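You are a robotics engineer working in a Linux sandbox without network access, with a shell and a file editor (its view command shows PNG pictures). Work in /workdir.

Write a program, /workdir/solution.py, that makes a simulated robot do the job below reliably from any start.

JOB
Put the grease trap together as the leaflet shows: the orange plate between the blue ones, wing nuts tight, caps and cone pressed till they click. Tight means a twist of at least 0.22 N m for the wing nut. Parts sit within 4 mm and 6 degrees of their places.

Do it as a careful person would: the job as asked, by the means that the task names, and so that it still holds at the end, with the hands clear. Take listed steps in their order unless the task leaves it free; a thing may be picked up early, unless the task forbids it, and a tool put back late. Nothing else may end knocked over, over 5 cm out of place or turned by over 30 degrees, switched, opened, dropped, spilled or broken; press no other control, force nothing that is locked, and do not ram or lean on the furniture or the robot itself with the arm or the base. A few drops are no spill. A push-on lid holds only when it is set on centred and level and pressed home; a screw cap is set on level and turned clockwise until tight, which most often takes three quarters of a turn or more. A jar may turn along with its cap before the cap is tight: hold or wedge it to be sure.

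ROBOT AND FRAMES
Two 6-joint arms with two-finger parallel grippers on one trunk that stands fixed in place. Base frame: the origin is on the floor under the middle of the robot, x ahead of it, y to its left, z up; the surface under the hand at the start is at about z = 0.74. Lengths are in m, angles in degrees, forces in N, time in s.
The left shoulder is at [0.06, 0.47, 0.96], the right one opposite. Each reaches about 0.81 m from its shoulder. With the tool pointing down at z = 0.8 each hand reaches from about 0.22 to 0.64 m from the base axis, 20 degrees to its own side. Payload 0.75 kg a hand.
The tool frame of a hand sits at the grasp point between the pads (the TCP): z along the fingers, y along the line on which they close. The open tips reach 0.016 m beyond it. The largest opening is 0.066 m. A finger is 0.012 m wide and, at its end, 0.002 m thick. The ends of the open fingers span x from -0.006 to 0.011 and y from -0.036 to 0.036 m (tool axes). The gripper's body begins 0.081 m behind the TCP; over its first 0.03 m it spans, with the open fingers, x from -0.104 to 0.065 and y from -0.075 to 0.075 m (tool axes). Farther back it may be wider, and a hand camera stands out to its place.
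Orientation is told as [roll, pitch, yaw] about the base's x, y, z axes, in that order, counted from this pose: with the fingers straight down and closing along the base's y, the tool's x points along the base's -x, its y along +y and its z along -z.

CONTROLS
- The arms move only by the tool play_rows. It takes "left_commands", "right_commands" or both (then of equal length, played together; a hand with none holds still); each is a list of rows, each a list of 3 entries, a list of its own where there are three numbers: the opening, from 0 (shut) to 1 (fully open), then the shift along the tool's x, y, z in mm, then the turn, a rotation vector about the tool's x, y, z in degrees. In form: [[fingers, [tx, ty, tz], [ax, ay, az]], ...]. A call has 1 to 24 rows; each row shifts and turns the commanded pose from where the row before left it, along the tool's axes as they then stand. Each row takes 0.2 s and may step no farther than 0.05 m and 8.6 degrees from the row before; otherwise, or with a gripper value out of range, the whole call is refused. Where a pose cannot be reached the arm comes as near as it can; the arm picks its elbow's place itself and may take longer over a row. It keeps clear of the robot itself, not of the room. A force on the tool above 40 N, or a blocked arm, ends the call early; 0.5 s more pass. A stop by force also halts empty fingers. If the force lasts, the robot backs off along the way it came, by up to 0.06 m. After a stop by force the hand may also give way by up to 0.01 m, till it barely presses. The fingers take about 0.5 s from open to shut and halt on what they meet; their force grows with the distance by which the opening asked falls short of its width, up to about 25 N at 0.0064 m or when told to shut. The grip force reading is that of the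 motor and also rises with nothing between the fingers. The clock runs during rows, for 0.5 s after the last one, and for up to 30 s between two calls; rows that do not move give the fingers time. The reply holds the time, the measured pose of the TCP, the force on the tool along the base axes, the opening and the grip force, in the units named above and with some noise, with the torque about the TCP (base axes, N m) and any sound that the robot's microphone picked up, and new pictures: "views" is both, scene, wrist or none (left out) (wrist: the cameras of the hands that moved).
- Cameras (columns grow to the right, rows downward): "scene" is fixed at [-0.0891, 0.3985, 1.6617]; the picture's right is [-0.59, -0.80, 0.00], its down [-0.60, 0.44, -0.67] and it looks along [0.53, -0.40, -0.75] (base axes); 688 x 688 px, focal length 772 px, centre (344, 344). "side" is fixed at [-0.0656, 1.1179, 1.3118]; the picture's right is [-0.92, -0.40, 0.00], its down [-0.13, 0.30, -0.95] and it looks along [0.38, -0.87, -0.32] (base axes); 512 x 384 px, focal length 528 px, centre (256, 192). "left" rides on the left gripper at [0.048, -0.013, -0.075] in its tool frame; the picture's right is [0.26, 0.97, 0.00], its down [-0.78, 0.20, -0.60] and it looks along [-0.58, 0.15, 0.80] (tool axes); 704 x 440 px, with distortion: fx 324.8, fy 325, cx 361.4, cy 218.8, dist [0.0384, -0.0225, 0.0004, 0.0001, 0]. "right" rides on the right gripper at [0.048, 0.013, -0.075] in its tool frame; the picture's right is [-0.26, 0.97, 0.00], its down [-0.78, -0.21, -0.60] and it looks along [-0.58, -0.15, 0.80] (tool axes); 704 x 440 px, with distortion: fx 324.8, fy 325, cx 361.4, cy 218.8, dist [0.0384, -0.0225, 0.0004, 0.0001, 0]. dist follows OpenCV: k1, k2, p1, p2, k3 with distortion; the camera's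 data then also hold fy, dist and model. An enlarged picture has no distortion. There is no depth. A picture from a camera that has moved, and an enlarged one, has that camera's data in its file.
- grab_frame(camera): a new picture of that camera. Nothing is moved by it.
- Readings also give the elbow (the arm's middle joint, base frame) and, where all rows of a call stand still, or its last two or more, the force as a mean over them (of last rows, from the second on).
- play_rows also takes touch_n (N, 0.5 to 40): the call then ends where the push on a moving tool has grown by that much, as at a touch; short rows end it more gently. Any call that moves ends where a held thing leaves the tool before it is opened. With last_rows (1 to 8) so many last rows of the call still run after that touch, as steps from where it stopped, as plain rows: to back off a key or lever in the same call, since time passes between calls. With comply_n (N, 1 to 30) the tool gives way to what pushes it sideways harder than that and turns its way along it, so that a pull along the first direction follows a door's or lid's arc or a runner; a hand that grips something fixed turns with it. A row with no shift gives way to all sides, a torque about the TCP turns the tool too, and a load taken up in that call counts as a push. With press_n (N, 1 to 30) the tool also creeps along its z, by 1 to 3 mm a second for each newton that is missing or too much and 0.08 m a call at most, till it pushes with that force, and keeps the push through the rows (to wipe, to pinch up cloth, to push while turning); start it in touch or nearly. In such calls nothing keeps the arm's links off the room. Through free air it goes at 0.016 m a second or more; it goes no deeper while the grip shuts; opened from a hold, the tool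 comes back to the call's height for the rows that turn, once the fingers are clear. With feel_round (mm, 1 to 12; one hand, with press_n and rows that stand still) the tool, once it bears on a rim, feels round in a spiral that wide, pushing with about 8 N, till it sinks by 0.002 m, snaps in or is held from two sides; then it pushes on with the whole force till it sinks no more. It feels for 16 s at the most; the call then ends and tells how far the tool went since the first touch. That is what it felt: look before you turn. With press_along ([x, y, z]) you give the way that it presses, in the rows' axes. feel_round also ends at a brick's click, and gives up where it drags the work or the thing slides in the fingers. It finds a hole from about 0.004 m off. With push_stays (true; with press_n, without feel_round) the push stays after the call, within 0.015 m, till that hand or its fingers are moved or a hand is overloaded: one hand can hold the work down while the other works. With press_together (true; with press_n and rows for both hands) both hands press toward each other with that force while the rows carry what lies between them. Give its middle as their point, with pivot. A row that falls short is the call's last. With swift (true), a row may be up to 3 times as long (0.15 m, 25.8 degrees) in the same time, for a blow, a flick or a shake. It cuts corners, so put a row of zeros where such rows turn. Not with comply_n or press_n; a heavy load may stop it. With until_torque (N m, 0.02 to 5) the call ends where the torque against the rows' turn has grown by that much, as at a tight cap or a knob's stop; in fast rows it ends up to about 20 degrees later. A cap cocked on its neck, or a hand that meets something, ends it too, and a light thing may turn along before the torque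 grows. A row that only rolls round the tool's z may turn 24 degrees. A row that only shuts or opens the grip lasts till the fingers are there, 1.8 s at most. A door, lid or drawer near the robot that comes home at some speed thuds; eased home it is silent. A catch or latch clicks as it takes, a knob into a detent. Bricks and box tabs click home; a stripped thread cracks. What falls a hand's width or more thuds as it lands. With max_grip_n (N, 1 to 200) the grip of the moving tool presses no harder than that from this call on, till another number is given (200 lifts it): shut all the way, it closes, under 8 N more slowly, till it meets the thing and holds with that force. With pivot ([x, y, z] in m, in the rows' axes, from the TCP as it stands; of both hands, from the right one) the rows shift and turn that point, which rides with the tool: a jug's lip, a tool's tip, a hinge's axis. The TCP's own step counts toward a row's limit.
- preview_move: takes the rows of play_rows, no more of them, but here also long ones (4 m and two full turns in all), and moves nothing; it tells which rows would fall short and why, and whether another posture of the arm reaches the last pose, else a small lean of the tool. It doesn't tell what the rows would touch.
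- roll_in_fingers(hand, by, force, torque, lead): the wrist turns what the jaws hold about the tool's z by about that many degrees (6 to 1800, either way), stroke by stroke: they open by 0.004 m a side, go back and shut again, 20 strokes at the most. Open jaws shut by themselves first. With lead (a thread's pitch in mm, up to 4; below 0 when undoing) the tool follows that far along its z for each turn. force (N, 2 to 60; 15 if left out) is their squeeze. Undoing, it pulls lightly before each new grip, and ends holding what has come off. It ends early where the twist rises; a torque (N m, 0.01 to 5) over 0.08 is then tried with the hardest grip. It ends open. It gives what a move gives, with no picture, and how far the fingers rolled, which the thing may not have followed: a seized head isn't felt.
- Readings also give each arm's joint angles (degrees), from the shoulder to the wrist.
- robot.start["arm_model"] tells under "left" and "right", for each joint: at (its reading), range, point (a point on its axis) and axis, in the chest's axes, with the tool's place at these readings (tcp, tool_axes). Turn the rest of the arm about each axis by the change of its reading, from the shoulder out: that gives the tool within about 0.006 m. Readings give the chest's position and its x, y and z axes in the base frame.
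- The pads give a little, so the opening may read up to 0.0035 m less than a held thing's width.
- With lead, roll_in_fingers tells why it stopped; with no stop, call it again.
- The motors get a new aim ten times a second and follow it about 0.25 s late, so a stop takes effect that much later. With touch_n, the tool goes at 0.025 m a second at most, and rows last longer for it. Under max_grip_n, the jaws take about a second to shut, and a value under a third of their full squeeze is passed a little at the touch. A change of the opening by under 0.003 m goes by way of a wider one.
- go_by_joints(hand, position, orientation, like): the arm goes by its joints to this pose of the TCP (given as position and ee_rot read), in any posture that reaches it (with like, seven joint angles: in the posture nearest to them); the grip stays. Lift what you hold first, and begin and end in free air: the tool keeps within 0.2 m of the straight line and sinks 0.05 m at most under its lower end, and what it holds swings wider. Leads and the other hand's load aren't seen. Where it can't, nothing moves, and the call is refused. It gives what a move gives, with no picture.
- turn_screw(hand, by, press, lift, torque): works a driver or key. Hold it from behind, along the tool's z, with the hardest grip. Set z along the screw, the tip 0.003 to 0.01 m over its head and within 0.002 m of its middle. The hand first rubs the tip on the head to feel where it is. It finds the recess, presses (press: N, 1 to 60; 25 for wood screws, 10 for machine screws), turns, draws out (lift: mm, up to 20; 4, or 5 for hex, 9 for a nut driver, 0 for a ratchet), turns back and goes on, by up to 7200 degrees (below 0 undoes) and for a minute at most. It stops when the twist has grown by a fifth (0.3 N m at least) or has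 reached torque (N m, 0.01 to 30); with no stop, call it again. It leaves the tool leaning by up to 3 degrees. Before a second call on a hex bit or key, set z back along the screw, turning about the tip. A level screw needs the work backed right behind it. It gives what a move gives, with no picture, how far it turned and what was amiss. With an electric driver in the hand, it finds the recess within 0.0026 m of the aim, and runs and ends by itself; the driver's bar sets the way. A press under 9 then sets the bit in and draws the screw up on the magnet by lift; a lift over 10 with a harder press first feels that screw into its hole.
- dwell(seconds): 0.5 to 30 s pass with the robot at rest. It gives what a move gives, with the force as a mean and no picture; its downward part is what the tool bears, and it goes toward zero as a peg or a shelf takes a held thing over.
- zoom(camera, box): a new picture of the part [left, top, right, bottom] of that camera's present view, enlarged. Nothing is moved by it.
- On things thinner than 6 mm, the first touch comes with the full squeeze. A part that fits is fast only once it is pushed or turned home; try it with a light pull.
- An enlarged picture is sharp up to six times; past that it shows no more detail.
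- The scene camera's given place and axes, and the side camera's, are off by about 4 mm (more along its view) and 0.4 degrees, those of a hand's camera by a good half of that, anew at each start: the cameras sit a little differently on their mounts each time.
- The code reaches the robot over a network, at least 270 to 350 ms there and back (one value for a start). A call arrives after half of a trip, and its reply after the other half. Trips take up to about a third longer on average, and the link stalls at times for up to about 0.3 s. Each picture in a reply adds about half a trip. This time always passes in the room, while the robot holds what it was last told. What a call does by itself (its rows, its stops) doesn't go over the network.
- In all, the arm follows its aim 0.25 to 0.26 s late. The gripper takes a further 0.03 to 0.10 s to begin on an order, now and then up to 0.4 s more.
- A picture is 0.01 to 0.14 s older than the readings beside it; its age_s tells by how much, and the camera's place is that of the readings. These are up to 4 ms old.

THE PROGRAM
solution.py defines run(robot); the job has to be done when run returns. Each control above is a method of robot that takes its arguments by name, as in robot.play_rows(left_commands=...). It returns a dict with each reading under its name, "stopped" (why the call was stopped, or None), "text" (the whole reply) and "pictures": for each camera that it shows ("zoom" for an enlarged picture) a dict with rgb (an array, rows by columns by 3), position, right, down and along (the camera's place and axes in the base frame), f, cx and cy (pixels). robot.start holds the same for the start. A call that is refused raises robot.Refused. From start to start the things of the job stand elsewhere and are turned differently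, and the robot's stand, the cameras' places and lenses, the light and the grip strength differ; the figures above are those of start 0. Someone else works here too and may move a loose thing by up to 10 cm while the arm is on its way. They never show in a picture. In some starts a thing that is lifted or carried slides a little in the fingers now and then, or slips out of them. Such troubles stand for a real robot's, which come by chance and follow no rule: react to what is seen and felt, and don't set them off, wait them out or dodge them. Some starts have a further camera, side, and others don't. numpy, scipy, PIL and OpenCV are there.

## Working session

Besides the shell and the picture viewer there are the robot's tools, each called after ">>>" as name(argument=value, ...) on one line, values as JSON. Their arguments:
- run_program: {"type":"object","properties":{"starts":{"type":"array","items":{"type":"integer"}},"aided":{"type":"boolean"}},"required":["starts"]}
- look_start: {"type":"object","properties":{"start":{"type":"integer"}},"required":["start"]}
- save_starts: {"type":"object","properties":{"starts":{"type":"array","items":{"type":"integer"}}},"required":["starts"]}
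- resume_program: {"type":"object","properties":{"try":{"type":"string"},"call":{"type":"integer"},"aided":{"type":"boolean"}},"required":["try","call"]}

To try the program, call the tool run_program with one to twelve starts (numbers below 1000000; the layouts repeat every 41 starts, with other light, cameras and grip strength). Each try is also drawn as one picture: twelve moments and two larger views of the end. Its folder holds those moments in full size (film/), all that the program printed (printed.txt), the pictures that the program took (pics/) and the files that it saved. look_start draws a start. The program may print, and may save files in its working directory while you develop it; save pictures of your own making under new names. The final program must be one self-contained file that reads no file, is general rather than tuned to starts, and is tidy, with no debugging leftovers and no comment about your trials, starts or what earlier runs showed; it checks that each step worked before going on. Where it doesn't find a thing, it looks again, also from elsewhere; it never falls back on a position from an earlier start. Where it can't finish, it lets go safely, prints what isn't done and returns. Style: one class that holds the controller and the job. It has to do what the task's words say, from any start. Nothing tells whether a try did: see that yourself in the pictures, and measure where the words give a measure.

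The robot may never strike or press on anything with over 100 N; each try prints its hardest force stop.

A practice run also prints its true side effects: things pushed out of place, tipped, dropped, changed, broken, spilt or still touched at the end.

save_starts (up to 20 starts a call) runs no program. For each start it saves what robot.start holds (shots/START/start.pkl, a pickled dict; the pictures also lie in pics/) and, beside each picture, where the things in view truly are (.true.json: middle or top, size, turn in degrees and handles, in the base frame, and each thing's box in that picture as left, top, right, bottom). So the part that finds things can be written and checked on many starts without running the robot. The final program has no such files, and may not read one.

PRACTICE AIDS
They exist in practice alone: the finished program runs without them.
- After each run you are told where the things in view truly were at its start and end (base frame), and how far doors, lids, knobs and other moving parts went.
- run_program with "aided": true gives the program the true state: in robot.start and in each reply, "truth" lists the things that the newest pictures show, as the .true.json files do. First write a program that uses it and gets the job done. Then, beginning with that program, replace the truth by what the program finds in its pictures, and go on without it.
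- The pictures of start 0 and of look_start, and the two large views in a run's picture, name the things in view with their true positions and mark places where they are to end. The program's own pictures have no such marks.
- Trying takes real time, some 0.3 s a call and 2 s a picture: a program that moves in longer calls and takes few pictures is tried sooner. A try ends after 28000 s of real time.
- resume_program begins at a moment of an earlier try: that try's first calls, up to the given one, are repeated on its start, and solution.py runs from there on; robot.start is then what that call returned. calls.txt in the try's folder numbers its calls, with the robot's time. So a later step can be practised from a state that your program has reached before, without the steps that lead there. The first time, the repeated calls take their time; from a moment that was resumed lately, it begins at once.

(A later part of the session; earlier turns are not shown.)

```bash
cd /workdir; cat src/0_head.py src/a_geometry.py src/b_arm.py src/c_mesh.py
```

```text
"""Puts the grease trap together with two soft arms and their cameras."""
import math
from functools import lru_cache
from itertools import islice
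from types import SimpleNamespace as Record

import cv2
import numpy as np
from scipy.linalg import block_diag
from scipy.spatial import ConvexHull, cKDTree
from scipy.spatial.transform import Rotation

BENCH = 0.74
NOTHING, STEEL, GREY, WHITE, BLACK, YELLOW, BLUE, ORANGE, GREEN, RED, WOOD, PAPER = range(12)
PAINTS = np.array([(125, 125, 127), (125, 125, 123), (120, 120, 125), (230, 230, 226), (38, 38, 38),
                   (215, 175, 35), (50, 100, 190), (215, 100, 35), (60, 120, 75), (230, 55, 45), (140, 105, 65),
                   (215, 208, 195)], np.float32)


# ---------------------------------------------------------------- rigid motions

def rx(deg):
    c, s = math.cos(math.radians(deg)), math.sin(math.radians(deg))
    return np.array([[1, 0, 0], [0, c, -s], [0, s, c]])


def ry(deg):
    c, s = math.cos(math.radians(deg)), math.sin(math.radians(deg))
    return np.array([[c, 0, s], [0, 1, 0], [-s, 0, c]])


def rz(deg):
    c, s = math.cos(math.radians(deg)), math.sin(math.radians(deg))
    return np.array([[c, -s, 0], [s, c, 0], [0, 0, 1]])


def frame(at=(0, 0, 0), axes=None):
    T = np.eye(4)
    T[:3, 3] = at
    if axes is not None:
        T[:3, :3] = axes
    return T


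def inv(T):
    return frame(-T[:3, :3].T @ T[:3, 3], T[:3, :3].T)


def apply(T, points):
    return np.asarray(points, float) @ T[:3, :3].T + T[:3, 3]


def shifted(T, by):
    return frame(T[:3, 3] + by, T[:3, :3])


def lifted(T, by):
    return shifted(T, [0, 0, by])


def distance(A, B):
    return float(np.linalg.norm(A[:3, 3] - B[:3, 3]))


def rotation(vector):
    return cv2.Rodrigues(np.asarray(vector, float))[0]


def turn_of(R):
    return Rotation.from_matrix(R).as_rotvec()


def twist(step, pivot):
    """The motion that shifts by step[:3] and turns by step[3:] (radians) about the pivot."""
    R = rotation(step[3:])
    return frame(pivot - R @ pivot + step[:3], R)


def difference(A, B):
    """The shift and turn (radians), in base axes, that bring B onto A."""
    return np.r_[A[:3, 3] - B[:3, 3], turn_of(A[:3, :3] @ B[:3, :3].T)]


def blend(A, B, share):
    return twist(difference(B, A) * share, A[:3, 3]) @ A


def eased(count):
    """Shares up to 1 that start and end gently."""
    return 0.5 - 0.5 * np.cos(np.pi * np.arange(1, count + 1) / count)


def level_pose(seen, local):
    """The pose on the bench that brings two local points nearest to where they are seen."""
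    seen, local = np.array(seen), np.array(local)
    turn = rz(np.degrees(math.atan2(*(seen[1] - seen[0])[1::-1]) - math.atan2(*(local[1] - local[0])[1::-1])))
    return frame([*(seen.mean(0) - turn @ local.mean(0))[:2], BENCH], turn)


def heading(T):
    return math.degrees(math.atan2(T[1, 0], T[0, 0]))


def lean_of(T):
    return math.degrees(math.acos(np.clip(T[2, 2], -1, 1)))


def wrap(deg, period=360.0):
    return (deg + period / 2) % period - period / 2


def spread(shift, turn):
    """Standard deviations of a pose (m, degrees; one number or one per axis) as a 6 x 6 root."""
    return np.diag(np.r_[np.broadcast_to(shift, 3), np.radians(np.broadcast_to(turn, 3))])


def carried(pose, pivot):
    """Turns a small shift and turn in a pose's own frame into one in base axes about the pivot."""
    R = pose[:3, :3]
    return np.block([[R, np.cross(np.eye(3), pose[:3, 3] - pivot) @ R], [np.zeros((3, 3)), R]])
# ---------------------------------------------------------------- the arms

HANDS = ("left", "right")
SIDE = {"left": 1, "right": -1}
OTHER = {"left": "right", "right": "left"}
SHOULDER = {"left": np.array([0.06, 0.47, 0.96]), "right": np.array([0.06, -0.47, 0.96])}
UPPER_ARM, FOREARM, HAND_LENGTH, REACH, WIDEST = np.array([0.06, 0, 0.3]), 0.3, 0.1997, 0.597, 0.066
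LIMITS = np.array([(-170, 170), (-100, 68), (4, 172), (-170, 170), (12, 123), (-171, 171)])
STIFFNESS = np.array([43, 265, 227, 10.4, 37, 10.4])
SLUGGISH = np.array([0, 0, 0, 2.5, 0, 0])
DOWN = np.diag([-1.0, 1, -1])
FLANGE = ry(90)
LOCAL_ERROR = spread(0.0009, 0.28)


def chain(hand, q):
    """The tool's pose at these joint angles (degrees), and a point on and the direction of each axis."""
    waist = rz(q[0])
    upper = waist @ ry(q[1])
    fore = upper @ ry(q[2] - 90)
    rolled = fore @ rx(q[3])
    bent = rolled @ ry(q[4])
    shoulder = SHOULDER[hand]
    elbow = shoulder + upper @ UPPER_ARM
    wrist = elbow + fore[:, 0] * FOREARM
    return Record(tool=frame(wrist + bent[:, 0] * HAND_LENGTH, bent @ rx(q[5]) @ FLANGE), links=(upper, fore, rolled),
                  points=np.array([shoulder, shoulder, elbow, elbow, wrist, wrist]),
                  axes=np.array([waist[:, 2], upper[:, 1], fore[:, 1], fore[:, 0], bent[:, 1], bent[:, 0]]))


def wrist_of(hand, tool):
    return tool[:3, 3] - tool[:3, 2] * HAND_LENGTH - SHOULDER[hand]


def joints_for(hand, tool):
    """Joint angles with the elbow up; the arm is stretched toward a pose that lies too far."""
    wrist, upper = wrist_of(hand, tool), np.linalg.norm(UPPER_ARM)
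    bend = math.acos(np.clip((wrist @ wrist - upper ** 2 - FOREARM ** 2) / (2 * upper * FOREARM), -1, 1))
    crook = math.atan2(UPPER_ARM[0], UPPER_ARM[2])
    lift = (math.atan2(math.hypot(wrist[0], wrist[1]), wrist[2]) - crook
            - math.atan2(FOREARM * math.sin(bend), upper + FOREARM * math.cos(bend)))
    waist, lift, bend = np.degrees([math.atan2(wrist[1], wrist[0]), lift, bend + crook])
    M = (rz(waist) @ ry(lift + bend - 90)).T @ tool[:3, :3] @ FLANGE.T
    return np.r_[waist, lift, bend, np.degrees([math.atan2(M[1, 0], -M[2, 0]), math.acos(np.clip(M[0, 0], -1, 1)),
                                                math.atan2(M[0, 1], M[0, 2])])]


def jacobian(arm):
    return np.c_[np.cross(arm.axes, arm.tool[:3, 3] - arm.points), arm.axes].T


def weight_torques(arm):
    """Rough torques (N m) that the arm's own weight puts on its joints."""
    masses = ((8, (arm.points[1] + arm.points[2]) / 2, 2), (7, (arm.points[2] + arm.points[4]) / 2, 3),
              (9, apply(arm.tool, [-0.015, 0, -0.1]), 6))
    return sum(np.sum(arm.axes * np.cross(at - arm.points, [0, 0, -weight]), 1) * (np.arange(6) < carried)
               for weight, at, carried in masses)


def attitude(azimuth, tilt=0.0):
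    """Tool axes with the fingers closing level, across `azimuth`, and their tips swung out along it."""
    return rz(azimuth) @ ry(-tilt) @ DOWN


def drawn_in(hand, tool, reach=0.603):
    """The pose, drawn level toward the shoulder if it lies too far."""
    wrist = wrist_of(hand, tool)
    far, most = math.hypot(wrist[0], wrist[1]), math.sqrt(max(reach ** 2 - wrist[2] ** 2, 0.01))
    return shifted(tool, wrist * [1, 1, 0] * min(most / far - 1, 0))


def corners(x, y, z):
    return np.array([(a, b, c) for a in x for b in y for c in z]) / 1000


BLADE = np.vstack([corners((-27.5, 24.4), (7, 33), [-59]), corners((-1.3, 8.7), (0, 0.8), [16.5])])


def finger_pieces(opening):
    """Both fingers as convex pieces in the tool's frame: the blades first, then their roots."""
    knuckle = np.vstack([corners([17.6 + 10 * math.cos(a)], (7, 27), [-48.8 + 10 * math.sin(a)])
                         for a in np.radians(np.arange(-30, 151, 30))])
    return [(piece + [0, opening / 2, 0]) * [1, k, 1]
            for piece in (BLADE, knuckle, corners((-28, 21.5), (7, 27), (-74, -48))) for k in (1, -1)]


def body_pieces(hand):
    """The gripper's rail, its two camera housings and its motor, in the tool's frame."""
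    return [corners((-33, 33), (-75, 75), (-112, -78)), corners((-108, -30), (-26, 26), (-145, -85)),
            corners((28, 68), np.array([-35, 9]) * SIDE[hand], (-108, -66)), corners((-32, 32), (-34, 34), (-220, -110))]


def link_pieces(arm):
    """The upper arm and forearm as boxes in the base frame."""
    upper, fore, rolled = arm.links
    return [apply(frame(arm.points[1], upper), corners((-30, 30), (-55, 55), (-90, 330))),
            apply(frame(arm.points[2], upper), corners((-90, 30), (-55, 55), (-32, 32))),
            apply(frame(arm.points[2], fore), corners((-25, 200), (-52, 52), (-30, 30))),
            apply(frame(arm.points[4], rolled), corners((-120, 20), (-36, 36), (-28, 28)))]
# ---------------------------------------------------------------- meshes (given in mm)

def loft(rings, paint):
    """A closed solid through rings of points that run anticlockwise about the way they are stacked."""
    rings = np.array(rings, float) / 1000
    m, n = rings.shape[:2]
    faces = []
    for i in range(m - 1):
        for j in range(n):
            a, b = i * n + j, i * n + (j + 1) % n
            faces += [(a, b, b + n), (a, b + n, a + n)]
    top = (m - 1) * n
    for j in range(1, n - 1):
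        faces += [(0, j + 1, j), (top, top + j, top + j + 1)]
    return rings.reshape(-1, 3), np.array(faces), paint


def prism(outline, axis, low, high, paint):
    """A convex outline over the two axes that follow `axis`, drawn out along it."""
    outline = np.array(outline, float)
    if cv2.contourArea(outline.astype(np.float32), True) < 0:
        outline = outline[::-1]
    rings = [np.roll(np.c_[np.full(len(outline), h), outline], axis, 1) for h in sorted((low, high))]
    return loft(rings, paint)


def slab(x, y, z, paint):
    return prism([(x[0], y[0]), (x[1], y[0]), (x[1], y[1]), (x[0], y[1])], 2, *z, paint)


def lathe(profile, paint, x=0.0, sides=32):
    """A round solid about an upright axis; the (radius, height) profile runs up outside, down inside."""
    a = np.arange(sides) * 2 * np.pi / sides
    return loft([np.c_[x + r * np.cos(a), r * np.sin(a), np.full(sides, z)] for r, z in profile], paint)


def tub(profile, paint):
    """A box with round corners through (half length, half width, corner radius, height) rings."""
    a = np.radians(np.repeat([0, 90, 180, 270], 4) + np.tile([0, 30, 60, 90], 4))
    sx, sy = np.repeat([1, -1, -1, 1], 4), np.repeat([1, 1, -1, -1], 4)
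    return loft([np.c_[sx * (x - r) + r * np.cos(a), sy * (y - r) + r * np.sin(a), np.full(16, z)]
                 for x, y, r, z in profile], paint)


def rounded(x, y, corner, z, radius, angles):
    """Rings for a tub's edge that is rounded about this height, at angles counted up from the outside."""
    return [(x - inset, y - inset, max(corner - inset, 0.1), z + radius * math.sin(a))
            for a in np.radians(angles) for inset in [radius * (1 - math.cos(a))]]


def block(x, y, z, radius, paint):
    """A box with round edges."""
    return tub(rounded(x, y, radius, z[0] + radius, radius, (-90, -60, -30, 0))
               + rounded(x, y, radius, z[1] - radius, radius, (0, 30, 60, 90)), paint)


def surface(points, faces, step):
    """Points spread over triangles, about `step` apart."""
    corner = points[faces]
    area = np.linalg.norm(np.cross(corner[:, 1] - corner[:, 0], corner[:, 2] - corner[:, 0]), axis=1) / 2
    corner = np.repeat(corner, (4 * area / step ** 2).astype(int) + 2, 0)
    shares = np.random.default_rng(0).dirichlet([0.7] * 3, len(corner))
    cloud = np.vstack([points, np.einsum("nk,nkc->nc", shares, corner)])
    return cloud[np.unique(np.rint(cloud / step).astype(int) @ [1, 2000, 2000 ** 2], return_index=True)[1]]


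def mesh(*solids):
    """Joins solids, and lists their edges with the two faces that meet in each."""
    starts = np.cumsum([0] + [len(s[0]) for s in solids])
    points = np.vstack([s[0] for s in solids])
    faces = np.vstack([s[1] + k for s, k in zip(solids, starts)])
    paints = np.concatenate([np.full(len(s[1]), s[2]) for s in solids])
    corner = points[faces]
    normals = np.cross(corner[:, 1] - corner[:, 0], corner[:, 2] - corner[:, 0])
    normals /= np.linalg.norm(normals, axis=1, keepdims=True) + 1e-15
    ends = np.sort(np.stack([faces, np.roll(faces, -1, 1)], 2).reshape(-1, 2), 1)
    order = np.lexsort(ends.T)
    ends, beside = ends[order][::2], (order // 3).reshape(-1, 2)
    bend = np.sum(normals[beside[:, 0]] * normals[beside[:, 1]], 1)
    real = bend < 0.9999
    return Record(points=points, faces=faces, paints=paints, normals=normals,
                  ends=ends[real], beside=beside[real], sharp=bend[real] < 0.8,
                  low=points.min(0), high=points.max(0), middle=(points.min(0) + points.max(0)) / 2,
                  radius=np.linalg.norm(points[:, :2], axis=1).max(),
                  cloud=surface(points, faces, 0.01), tree=cKDTree(surface(points, faces, 0.002)))
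```

```bash
cd /workdir; cat src/d_parts.py
```

```text
# ---------------------------------------------------------------- the parts (mm, origin under the middle)

SLOTS = {"baffle in": -45, "weir": 5, "baffle out": 55}
RIM, FLOOR, LEDGE, STUD, SOCKET, INLET, LID = 118.2, 9, 43.5, 152, 98, -92.5, 4.8
BEAD = (0, 36, 72, 108, 144, 180)


def tank_mesh():
    spout = [(15 * math.cos(a), 30.7 + 15 * math.sin(a)) for a in np.radians(np.arange(0, 360, 18))]
    solids = [tub([(133.6, 74.3, 3.5, 0), (134.2, 74.9, 4, 0.6), *rounded(134.2, 74.9, 4, RIM - 1.1, 1.3, BEAD),
                   (131.6, 72.3, 1.4, FLOOR)], STEEL),
              lathe([(21, FLOOR), (21, 30.3), (16.5, 30.3), (16.5, FLOOR + 0.3)], WHITE, SOCKET),
              slab((-114.8, 114.8), (-75, -74), (56.3, 92.4), PAPER), prism(spout, 0, 134, 163, WHITE)]
    for k in (-1, 1):
        solids += [slab((134 * k, 167.8 * k), (-29.8, 29.8), (115.5, RIM), STEEL),
                   lathe([(3.6, RIM), (3.6, 136), (2.6, 137)], STEEL, STUD * k, 12),
                   slab((-131.6, -53.5), (58.2 * k, 72.3 * k), (40, LEDGE), STEEL)]
        solids += [prism([(FLOOR, x + 2.4 * m), (107.4, x + 2.4 * m), (114.2, x + 6 * m), (114.2, x + 8.5 * m),
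                          (FLOOR, x + 8.5 * m)], 1, 65.1 * k, 72.3 * k, STEEL) for x in SLOTS.values() for m in (-1, 1)]
    return mesh(*solids)


def lid_mesh():
    return mesh(slab((-168, 168), (-77, 77), (0, LID), GREEN),
                tub([(34.9, 6.9, 2, LID), (34.9, 6.9, 2, 31.7), (32.7, 4.7, 0.1, 32.9)], GREEN),
                lathe([(13.2, LID), (13.2, 16.2), (8.5, 16.2), (8.5, LID + 0.1)], GREEN, SOCKET),
                lathe([(20.2, LID), (20.2, 20), (16.5, 20), (16.5, LID + 0.1)], GREEN, INLET))


def basket_mesh():
    return mesh(tub([*rounded(35.9, 69, 5.5, 2.5, 2.5, (-90, -60, -30, 0)), *rounded(35.9, 69, 5.5, 57, 1.9, BEAD),
                     (32.1, 65.2, 1.7, 5)], YELLOW), block(33.6, 6.2, (49.3, 67.6), 2, YELLOW))


def plate_mesh(paint, *panes):
    return mesh(block(6, 21, (85, 105.6), 2, paint), *[slab((-1.5, 1.5), y, z, paint) for y, z in panes])


def cap_mesh(radius, height, edge, paint):
    return mesh(lathe([(radius, 0)] + [(radius - edge * (1 - math.cos(a)), height - edge * (1 - math.sin(a)))
                                       for a in np.radians([0, 30, 60, 90])], paint))


def nut_mesh():
    wing = [(1, 8.8), (12.7, 20.8), (21.8, 20.5), (23.6, 15.1), (14.4, 7.4)]
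    return mesh(lathe([(9.5, 0), (9.5, 14.9), (4.2, 14.9), (4.2, 1)], BLACK, sides=24),
                *[prism([(z, x * k) for z, x in wing], 1, -2.7, 2.7, BLACK) for k in (-1, 1)])


def open_fingers_mesh():
    rings = BLADE.reshape(2, 4, 3)[:, [0, 2, 3, 1]] * 1000 + [0, WIDEST * 500, 0]
    return mesh(loft(rings, BLACK), loft(rings[:, ::-1] * [1, -1, 1], BLACK))


OPEN_FINGERS = open_fingers_mesh()
SHAPES = {
    "tank": tank_mesh(), "lid": lid_mesh(), "basket": basket_mesh(), "nut": nut_mesh(),
    "baffle": plate_mesh(BLUE, ((-70.7, 70.7), (25, 105)), ((-70.7, -56.6), (0, 25)), ((56.6, 70.7), (0, 25))),
    "weir": plate_mesh(ORANGE, ((-70.7, 70.7), (0, 70)), ((-70.7, -56.6), (70, 105)), ((56.6, 70.7), (70, 105)),
                       ((-20, 20), (70, 86))),
    "pipe": mesh(lathe([(14.6, 0), (15.5, 1.4), (15.5, 68.2), (19.6, 68.2), (19.6, 73), (15.5, 73), (15.5, 85.2),
                        (12.5, 85.2), (12.5, 1)], WHITE)),
    "cap": cap_mesh(20.4, 16.6, 2, RED),
    "vent": cap_mesh(18.1, 17.4, 3, BLACK),
    "cone": mesh(lathe([(14.9, 0), (15.9, 1.5), (15.9, 22), (26, 38), (26, 56), (22.4, 56), (22.4, 39), (12, 22),
                        (12, 1)], GREY)),
    "rack": mesh(slab((-80, 80), (-75, 75), (0, 7.5), WOOD),
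                 *[prism([(7.5, x + 2 * m), (47, x + 2 * m), (54.7, x + 5.7 * m), (54.7, x + 8.1 * m), (7.5, x + 8.1 * m)],
                         1, 52 * k, 74 * k, WOOD) for x in (-55, 0, 55) for m in (-1, 1) for k in (-1, 1)]),
}
RACK_SLOTS = [frame([x, 0, 0.008]) for x in (0.055, 0, -0.055)]


def joined(*bodies):
    return mesh(*[(apply(pose, shape.points), shape.faces, shape.paints) for shape, pose in bodies])
```

```bash
cd /workdir; cat src/e_vision.py src/e_where.py
```

```text
# ---------------------------------------------------------------- pictures

SIGHT_ERROR, SHAPE_ERROR = spread(0.0002, 0.1), 0.00015


def view_of(picture):
    """A picture without distortion, as log colours, with its camera's pose and lens."""
    axes = np.column_stack([picture["right"], picture["down"], picture["along"]])
    rgb = np.ascontiguousarray(picture["rgb"])
    return Record(rgb=rgb, smooth=cv2.GaussianBlur(rgb.astype(np.float32), (0, 0), 0.8),
                  pose=frame(picture["position"], Rotation.from_matrix(axes).as_matrix()),
                  f=float(picture["f"]), centre=np.array([picture["cx"], picture["cy"]]) - 0.5,
                  size=np.array(rgb.shape[1::-1]), blind=np.zeros(rgb.shape[:2], np.uint8))


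def project(view, points):
    back = inv(view.pose)
    local = back[:3, :3] @ np.reshape(points, (-1, 3)).T + back[:3, 3:]
    pixels = local[:2] * (view.f / np.maximum(local[2], 1e-3)) + view.centre[:, None]
    return pixels.T.reshape(*np.shape(points)[:-1], 2)


def blot(view, pieces, margin):
    """Marks as blind what lies behind convex pieces, given by their corners."""
    cover = np.zeros_like(view.blind)
    for corners in pieces:
        depth = apply(inv(view.pose), corners)[:, 2] - 0.004
        i, j = np.nonzero((depth[:, None] > 0) & (depth <= 0))
        cuts = corners[i] + (corners[j] - corners[i]) * (depth[i] / (depth[i] - depth[j]))[:, None]
        if depth.max() > 0:
            pixels = np.clip(project(view, np.vstack([corners[depth > 0], cuts])), -3e4, 3e4)
            cv2.fillConvexPoly(cover, cv2.convexHull(np.rint(pixels).astype(np.int32)), 1)
    view.blind |= cv2.dilate(cover, np.ones((2 * margin + 1,) * 2, np.uint8))


def ground(view, pixel, height):
    """Where the ray through a pixel meets a level plane."""
    ray = view.pose[:3, :3] @ np.r_[(np.asarray(pixel) - view.centre) / view.f, 1]
    return view.pose[:3, 3] + ray * (height - view.pose[2, 3]) / min(ray[2], -1e-3)


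def cast(view, bodies, pixels):
    """Depth, paint, normal and body of the first surface behind each pixel."""
    rays = np.c_[(pixels - view.centre) / view.f, np.ones(len(pixels))].astype(np.float32)
    hit = Record(depth=np.full(len(rays), np.inf), paint=np.full(len(rays), NOTHING),
                 normal=np.zeros((len(rays), 3)), body=np.full(len(rays), -1))
    for number, (shape, pose) in enumerate(bodies):
        T = inv(view.pose) @ pose
        points = apply(T, shape.points)
        near = np.arange(len(rays))
        if points[:, 2].min() > 0:
            flat = points[:, :2] / points[:, 2:]
            near = near[((rays[:, :2] >= flat.min(0)) & (rays[:, :2] <= flat.max(0))).all(1)]
        if not len(near):
            continue
        corner = points[shape.faces]
        sides = np.cross(corner, np.roll(corner, -1, 1))
        volume = np.sum(sides[:, 0] * corner[:, 2], 1)
        front = np.flatnonzero(volume < 0)
        sides = sides[front]
        planes = sides.astype(np.float32)
        inside = rays[near] @ planes[:, 0].T <= 0
        inside &= rays[near] @ planes[:, 1].T <= 0
        i, j = np.nonzero(inside)
        i = near[i]
        third = np.sum(rays[i] * planes[j, 2], 1) <= 0
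        i, j = i[third], j[third]
        depth = volume[front[j]] / np.minimum(np.sum(rays[i] * sides[j].sum(1), 1), -1e-15)
        order = np.argsort(-depth)
        order = order[depth[order] < hit.depth[i[order]]]
        i, face = i[order], front[j[order]]
        hit.depth[i], hit.paint[i], hit.body[i] = depth[order], shape.paints[face], number
        hit.normal[i] = shape.normals[face] @ T[:3, :3].T
    return hit


def contour(view, shape, pose, others=(), count=500):
    """Points on the edges of a shape that the view shows, with the paint on either side."""
    points = apply(pose, shape.points)
    eye = view.pose[:3, 3]
    normals = shape.normals @ pose[:3, :3].T
    facing = np.sum(normals * (eye - points[shape.faces[:, 0]]), 1) > 0
    one, two = facing[shape.beside].T
    depth = (points - eye) @ view.pose[:3, 2]
    edges = np.flatnonzero(((one != two) | (one & shape.sharp)) & (depth[shape.ends].min(1) > 0.01))
    a, b = (project(view, points[shape.ends[edges, k]]) for k in (0, 1))
    length = np.linalg.norm(b - a, axis=1) + 1e-9
    shown = length * ((np.maximum(a, b) > 0) & (np.minimum(a, b) < view.size)).all(1)
    total = np.cumsum(shown)
    marks = np.arange(1.0, total[-1] if len(total) else 0, max(3.0, np.minimum(shown, 700).sum() / (2 * count)))
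    k = np.searchsorted(total, marks)
    share = (total[k] - marks) / length[k]
    ends = shape.ends[edges[k]]
    share = share / depth[ends[:, 1]] / (share / depth[ends[:, 1]] + (1 - share) / depth[ends[:, 0]])
    at = points[ends[:, 0]] + share[:, None] * (points[ends[:, 1]] - points[ends[:, 0]])
    pixel, across = project(view, at), (b - a)[k, ::-1] * [1, -1] / length[k, None]
    within = np.flatnonzero(((pixel > 4) & (pixel < view.size - 5)).all(1))
    within = within[view.blind[tuple(pixel[within].astype(int).T[::-1])] == 0]
    at, pixel, across, ends, share = (v[within] for v in (at, pixel, across, ends, share))
    hit = cast(view, [(shape, pose), *others], np.vstack([pixel - 0.6 * across, pixel + 0.6 * across]))
    n, own = len(at), (at - eye) @ view.pose[:3, 2]
    depth, paint, body = hit.depth.reshape(2, n), hit.paint.reshape(2, n), hit.body.reshape(2, n)
    slack = 0.0005 + 4 * own / view.f
    seen = (depth > own - slack).all(0) & (body == 0).any(0)
    flush = ((np.sum(hit.normal[:n] * hit.normal[n:], 1) > 0.9) & (paint[0] == paint[1])
             & (depth < own + 3 * slack).all(0))
    keep = seen & ~flush
    return Record(at=at[keep], pixel=pixel[keep], across=across[keep], paint=paint[:, keep],
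                  ends=ends[keep], share=share[keep], noise=np.hypot(0.6, SHAPE_ERROR * view.f / own[keep]))


def colours(rgb):
    """Log brightness and two log colour ratios."""
    r, g, b = np.moveaxis(np.log(np.asarray(rgb, np.float32) + 12), -1, 0)
    return np.stack([np.log(np.sum(rgb, -1) / 3 + 12), (r - g) * 0.707, (r + g - 2 * b) * 0.408], -1)


def crossings(view, line, reach):
    """For each contour point, the offsets (px) and merits of the picture's edges that cross its normal."""
    steps = np.arange(-reach - 2, reach + 3, dtype=np.float32)
    along = line.across[:, ::-1] * [1, -1]
    rgb = 0
    for side in (-2, 0, 2):
        grid = (line.pixel + side * along)[:, None] + steps[None, :, None] * line.across[:, None]
        rgb = rgb + cv2.remap(view.smooth, grid.astype(np.float32), None, cv2.INTER_LINEAR,
                              borderMode=cv2.BORDER_REPLICATE) / 3
    slope, level = rgb[:, 2:] - rgb[:, :-2], (rgb[:, 2:] + rgb[:, :-2]) / 2
    change = colours(level + slope / 2) - colours(level - slope / 2)
    expected = colours(PAINTS[line.paint[1]]) - colours(PAINTS[line.paint[0]])
    hue = np.linalg.norm(expected[:, 1:], axis=1)[:, None]
    tint = np.maximum(np.einsum("nlc,nc->nl", change[..., 1:], expected[:, 1:]) / (hue + 1e-6), 0)
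    light = change[..., 0]
    grey = np.where(np.abs(expected[:, :1]) > 0.45, np.maximum(light * np.sign(expected[:, :1]), 0), np.abs(light))
    strength = np.where(hue > 0.25, tint + np.minimum(np.abs(light), 3 * tint), grey)
    steepness = np.linalg.norm(slope, axis=2)
    low, mid, high = steepness[:, :-2], steepness[:, 1:-1], steepness[:, 2:]
    merit = np.where((mid > low) & (mid >= high), strength[:, 1:-1], 0)
    grid = (line.pixel[:, None] + steps[None, 2:-2, None] * line.across[:, None]).astype(np.float32)
    merit[cv2.remap(view.blind, grid, None, cv2.INTER_NEAREST) > 0] = 0
    offset = steps[2:-2] + np.clip((high - low) / (2 * (2 * mid - low - high) + 1e-9), -0.5, 0.5)
    merit = merit ** 2 / (merit ** 2 + np.where(hue > 0.25, 0.15, 0.07) ** 2)
    return offset, merit


def leverage(view, line, pivot):
    """Pixels that each contour point moves along its normal for a shift and turn about the pivot."""
    local = apply(inv(view.pose), line.at)
    pull = np.c_[line.across, -np.sum(line.across * local[:, :2], 1) / local[:, 2]] * view.f / local[:, 2:]
    pull = pull @ view.pose[:3, :3].T
    return np.c_[pull, np.cross(line.at - pivot, pull)]


def scatter_search(gain, merit, start, width):
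    """The best of many trial steps, drawn ever closer round the leading ones."""
    random = np.random.default_rng(0)
    pick = np.linspace(0, len(gain) - 1, min(len(gain), 350)).astype(int)
    gain, reach = gain[pick], merit.shape[1] // 2
    trials = random.standard_normal((2500, len(start))) * width
    trials[0] = 0
    scale = max(np.sqrt(np.mean(np.sum(gain ** 2, 1))) * width, 1.0)
    shape = np.linalg.cholesky(np.linalg.inv(gain.T @ gain / len(gain) + np.eye(len(start)) * (scale / width) ** 2 / 9))
    for blur in np.geomspace(max(scale / 5, 1.5), 1.2, 5):
        span = int(2.5 * blur)
        table = np.zeros((len(pick), 2 * (reach + span) + 3), np.float32)
        for k in range(-span, span + 1):
            part = table[:, 1 + span + k:1 + span + k + merit.shape[1]]
            np.maximum(part, merit[pick] * math.exp(-0.5 * (k / blur) ** 2), out=part)
        column = np.clip(np.rint(trials @ gain.T).astype(int) + reach + span + 1, 0, table.shape[1] - 1)
        score = table[np.arange(len(pick)), column].mean(1) - 0.004 * np.sum((start + trials) ** 2, 1)
        best = trials[np.argsort(-score)[:40]]
        trials = np.vstack([best, np.repeat(best, 30, 0) + random.standard_normal((1200, len(start))) @ shape.T * blur * 0.7])
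    return best[0]


def fit(views, shape, guess, root, others=(), pivot=None, rounds=3):
    """The pose near `guess` at which the shape's edges lie on those of the pictures.

    `root` is the root of the guess's covariance about the pivot. The result holds the pose, the share
    of edge points that found an edge (match), their number, and what the pictures tell (information).
    """
    pivot = guess[:3, 3] if pivot is None else pivot
    root = root[:, np.abs(root).sum(0) > 0]
    z = np.zeros(root.shape[1])
    result = Record(pose=guess, match=0.0, count=0, information=np.zeros((6, 6)), step=np.zeros(6))
    for stage in range(rounds):
        pose = twist(root @ z, pivot) @ guess
        lines = [(v, contour(v, shape, pose, others)) for v in views]
        lines = [(v, line) for v, line in lines if len(line.at)]
        if sum(len(line.at) for _, line in lines) < 12:
            return result
        lever = np.vstack([leverage(v, line, pivot + root[:3] @ z) for v, line in lines])
        gain = lever @ root
        width = 1.0 if stage == 0 else 0.25
        search = stage < rounds - 1
        reach = int(np.clip(2.6 * width * np.sqrt(np.mean(np.sum(gain ** 2, 1))), 6, 110)) if search else 6
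        offset, merit = (np.vstack(v) for v in zip(*[crossings(v, line, reach) for v, line in lines]))
        step = scatter_search(gain, merit, z, width) if search else np.zeros_like(z)
        rows, noise = np.arange(len(gain)), np.concatenate([line.noise for _, line in lines])
        for blur in (2.0, 1.6, 1.3, 1.1, 1.0, 1.0):
            miss = offset - (gain @ step)[:, None]
            vote = merit * np.exp(-0.5 * (miss / (2.1 * noise[:, None] * blur)) ** 2)
            best = vote.argmax(1)
            weight = vote[rows, best] / (noise ** 2 * max(1.0, len(gain) / 100))
            normal = gain.T * weight @ gain + np.eye(len(z))
            step = step + np.linalg.solve(normal, gain.T @ (weight * miss[rows, best]) - (z + step))
        z = z + step
        result = Record(pose=twist(root @ z, pivot) @ guess, match=float(vote[rows, best].mean()), count=len(gain),
                        information=lever.T * weight @ lever, step=root @ z)
    return result

# ---------------------------------------------------------------- searching a picture

WORK_AREA = np.array([[0.18, -0.85], [0.9, 0.75]])
FIND_ERROR = spread([0.007, 0.007, 0.0003], [0.05, 0.05, 6])
THINGS = ("tank", "rack", "lid", "basket", "baffle in", "baffle out", "weir", "cone", "cap", "pipe", "vent",
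          "nut in", "nut out")
UPRIGHT = np.eye(4)
RESTS = {"tank": [(UPRIGHT, 360)], "rack": [(UPRIGHT, 360)], "lid": [(UPRIGHT, 180)], "basket": [(UPRIGHT, 180)],
         "baffle": [(UPRIGHT, 180)], "weir": [(UPRIGHT, 180)], "cone": [(UPRIGHT, 0)], "cap": [(UPRIGHT, 0)],
         "pipe": [(UPRIGHT, 0)], "vent": [(UPRIGHT, 0)], "nut": [(UPRIGHT, 180)]}
LOOKOUTS = {hand: [frame([x, y * SIDE[hand], 0.99], attitude(azimuth * SIDE[hand], -10))
                   for x, y, azimuth in ((0.33, 0.12, -25), (0.33, 0.42, 0), (0.48, 0.25, -60))] for hand in HANDS}


def box_round(shape, pose, margin=0.01):
    return apply(pose, corners(*np.c_[shape.low - margin, shape.high + margin] * 1000))


def area_grid(area, step, height=BENCH):
    spots = np.mgrid[area[0, 0]:area[1, 0]:step, area[0, 1]:area[1, 1]:step].reshape(2, -1).T
    return np.c_[spots, np.full(len(spots), height)]


def sample(view, table, points, layer=None):
    """What a table over the picture's pixels holds at these points; its frame stands for all outside."""
    pixels = project(view, points)
    column, row = (np.clip(pixels[..., k] + 0.5, 0, view.size[k] - 1).astype(np.int32) for k in (0, 1))
    return table[row, column] if layer is None else table[layer, row, column]


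def unseen(view):
    mask = np.ones(view.blind.shape, bool)
    mask[2:-2, 2:-2] = view.blind[2:-2, 2:-2] > 0
    return mask


def paint_tables(view, paints):
    """How well each pixel suits each of these paints, judged against the colour of the bench."""
    colour = colours(view.smooth)
    spots = area_grid(np.array([[0.3, -0.55], [0.7, 0.55]]), 0.01)
    bench = sample(view, colour, spots)[~sample(view, unseen(view), spots)]
    bench = bench[np.linalg.norm(bench[:, 1:], axis=1) < 0.25]
    colour = colour - (np.median(bench, 0) if len(bench) > 20 else colours(PAINTS[NOTHING]))
    tables = np.zeros((len(PAINTS), *view.blind.shape), np.float32)
    for paint in paints:
        light, *tint = colours(PAINTS[paint]) - colours(PAINTS[NOTHING])
        depth = np.linalg.norm(tint)
        share = np.clip(colour[..., 1:] @ tint / (depth ** 2 + 1e-6), 0.55, 1.5)[..., None]
        table = np.exp(-np.sum((colour[..., 1:] - share * tint) ** 2, -1) / (0.09 + 0.15 * depth) ** 2)
        if depth < 0.2 and abs(light) > 0.3:
            table *= np.clip(colour[..., 0] / (0.35 * light) * 0.8 + 0.2, 0, 1)
        tables[paint] = np.where(unseen(view), 0.4, table)
    return tables


def edge_tables(view, tolerance):
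    """For eight directions, how much of an edge runs across each within so many pixels of each pixel."""
    colour = colours(view.smooth).astype(np.float32)
    gx, gy = (cv2.Sobel(colour, cv2.CV_32F, *order, scale=0.25) for order in ((1, 0), (0, 1)))
    difference_, product = np.sum(gx * gx - gy * gy, -1), np.sum(2 * gx * gy, -1)
    power = np.hypot(difference_, product)
    steepness, angle = np.sqrt(power), np.arctan2(product, difference_)
    ridge = steepness > 0.75 * cv2.dilate(steepness, np.ones((3, 3)))
    strength = ridge * power / (power + 0.06 ** 2)
    disc = cv2.getStructuringElement(cv2.MORPH_ELLIPSE, (2 * tolerance + 1,) * 2)
    tables = np.array([cv2.GaussianBlur(cv2.dilate(strength * np.maximum(np.cos(angle - k * np.pi / 4), 0) ** 2, disc),
                                        (0, 0), 0.4 * tolerance) for k in range(8)])
    return np.where(unseen(view), 0.2, tables - 0.35 * np.roll(tables, 4, 0)).astype(np.float32)


def template(shape, pose, eye, edges=70, patches=24):
    """Edge points with their directions and surface points with their paints, as seen from an eye on the x axis."""
    middle = apply(pose, shape.middle)
    along = (middle - eye) / np.linalg.norm(middle - eye)
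    view = Record(pose=frame(eye, np.c_[[0, 1, 0], np.cross(along, [0, 1, 0]), along]), centre=np.full(2, 150.0),
                  f=min(np.linalg.norm(middle - eye) * 230 / np.linalg.norm(shape.high - shape.low), 3000),
                  size=np.full(2, 300), blind=np.zeros((300, 300), np.uint8))
    line = contour(view, shape, pose, count=150)
    pick = np.linspace(0, len(line.at) - 1, edges).astype(int)
    tangent = np.diff(apply(pose, shape.points)[line.ends[pick]], axis=1)[:, 0]
    pixels = np.random.default_rng(0).uniform(30, 270, (400, 2))
    hit = cast(view, [(shape, pose)], pixels)
    rarity = 1 / np.sqrt(np.bincount(hit.paint)[hit.paint])
    chosen = np.argsort(-(hit.body == 0).astype(float) * rarity * np.linspace(1, 0, len(pixels)))[:patches]
    chosen = chosen[hit.body[chosen] == 0]
    rays = np.c_[(pixels[chosen] - view.centre) / view.f, np.ones(len(chosen))]
    return Record(at=line.at[pick], tangent=tangent / np.linalg.norm(tangent, axis=1, keepdims=True),
                  patches=apply(view.pose, rays * hit.depth[chosen, None]), paints=hit.paint[chosen])


def search(view, shape, period, area, rest, count=3):
    """The likeliest poses of a shape that lies on the bench as `rest` says and repeats every `period` degrees."""
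    radius = np.linalg.norm(apply(rest, shape.points)[:, :2], axis=1).max()
    step = float(np.clip(0.09 * radius, 0.003, 0.011))
    spots = area_grid(area, step)
    spots = spots[~sample(view, unseen(view), spots + apply(rest, shape.middle) * [0, 0, 1])]
    if not len(spots):
        return []
    toward = view.pose[:3, 3] - spots
    span = np.hypot(toward[:, 0], toward[:, 1])
    depth = np.median(toward @ -view.pose[:3, 2])
    paints = paint_tables(view, np.unique(shape.paints))
    edges = edge_tables(view, max(int(0.75 * step * view.f / depth), 1))
    facing = (toward[:, 0] + 1j * toward[:, 1]) / span

    def placed(points, which):
        flat = facing[which, None] * (points[:, 0] + 1j * points[:, 1])
        return np.stack([spots[which, :1] + flat.real, spots[which, 1:2] + flat.imag, spots[which, 2:] + points[:, 2]], -1)

    def colour_score(pattern, which, every):
        return sample(view, paints, placed(pattern.patches[::every], which), pattern.paints[::every]).mean(1)

    def edge_score(pattern, which, every):
        at = placed(pattern.at[::every], which)
        run = project(view, placed((pattern.at + 0.002 * pattern.tangent)[::every], which)) - project(view, at)
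        return sample(view, edges, at, np.rint(np.arctan2(run[..., 0], -run[..., 1]) * 8 / np.pi).astype(int) % 8).mean(1)

    found = []
    slope = np.arctan2(toward[:, 2], span)
    bands = (slope - slope.min()) // 0.45
    for band in np.unique(bands):
        within = np.flatnonzero(bands == band)
        eye = np.array([np.median(span[within]), 0, toward[0, 2]])
        for turn in np.linspace(0, period, max(int(math.radians(period) * radius / step / 1.5), 1), endpoint=False):
            pattern = template(shape, frame(axes=rz(turn)) @ rest, eye)
            which = within[colour_score(pattern, within, 5) > 0.3]
            which = which[np.argsort(-edge_score(pattern, which, 6))[:40 + len(which) // 12]]
            score = colour_score(pattern, which, 1) * edge_score(pattern, which, 1)
            found += [(score[k], which[k], turn) for k in np.argsort(-score)[:60] if score[k] > 0.15]
    best = []
    for score, k, turn in sorted(found, reverse=True):
        pose = frame(spots[k], rz(np.degrees(np.angle(facing[k])) + turn)) @ rest
        if len(best) < count and all(distance(pose, other.pose) > 0.6 * radius for other in best):
            best.append(Record(pose=pose, score=score))
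    return best


def bench_edge(view, area, axis, sense):
    """How far the bench is seen to go on beyond one side of an area that is known to lie on it."""
    colour, hidden = colours(view.smooth), unseen(view)
    line = np.full((80, 3), BENCH)
    line[:, 1 - axis] = np.linspace(*area[:, 1 - axis], len(line))
    half = 0.004 * np.eye(3)[axis]
    for edge in area[int(sense > 0), axis] + sense * np.arange(0, 0.3, 0.003):
        line[:, axis] = edge
        shown = ~(sample(view, hidden, line - half) | sample(view, hidden, line + half))
        change = sample(view, colour, line[shown] + half) - sample(view, colour, line[shown] - half)
        if shown.sum() < 12 or np.linalg.norm(np.median(change, 0)) > 0.08:
            break
    return edge
```

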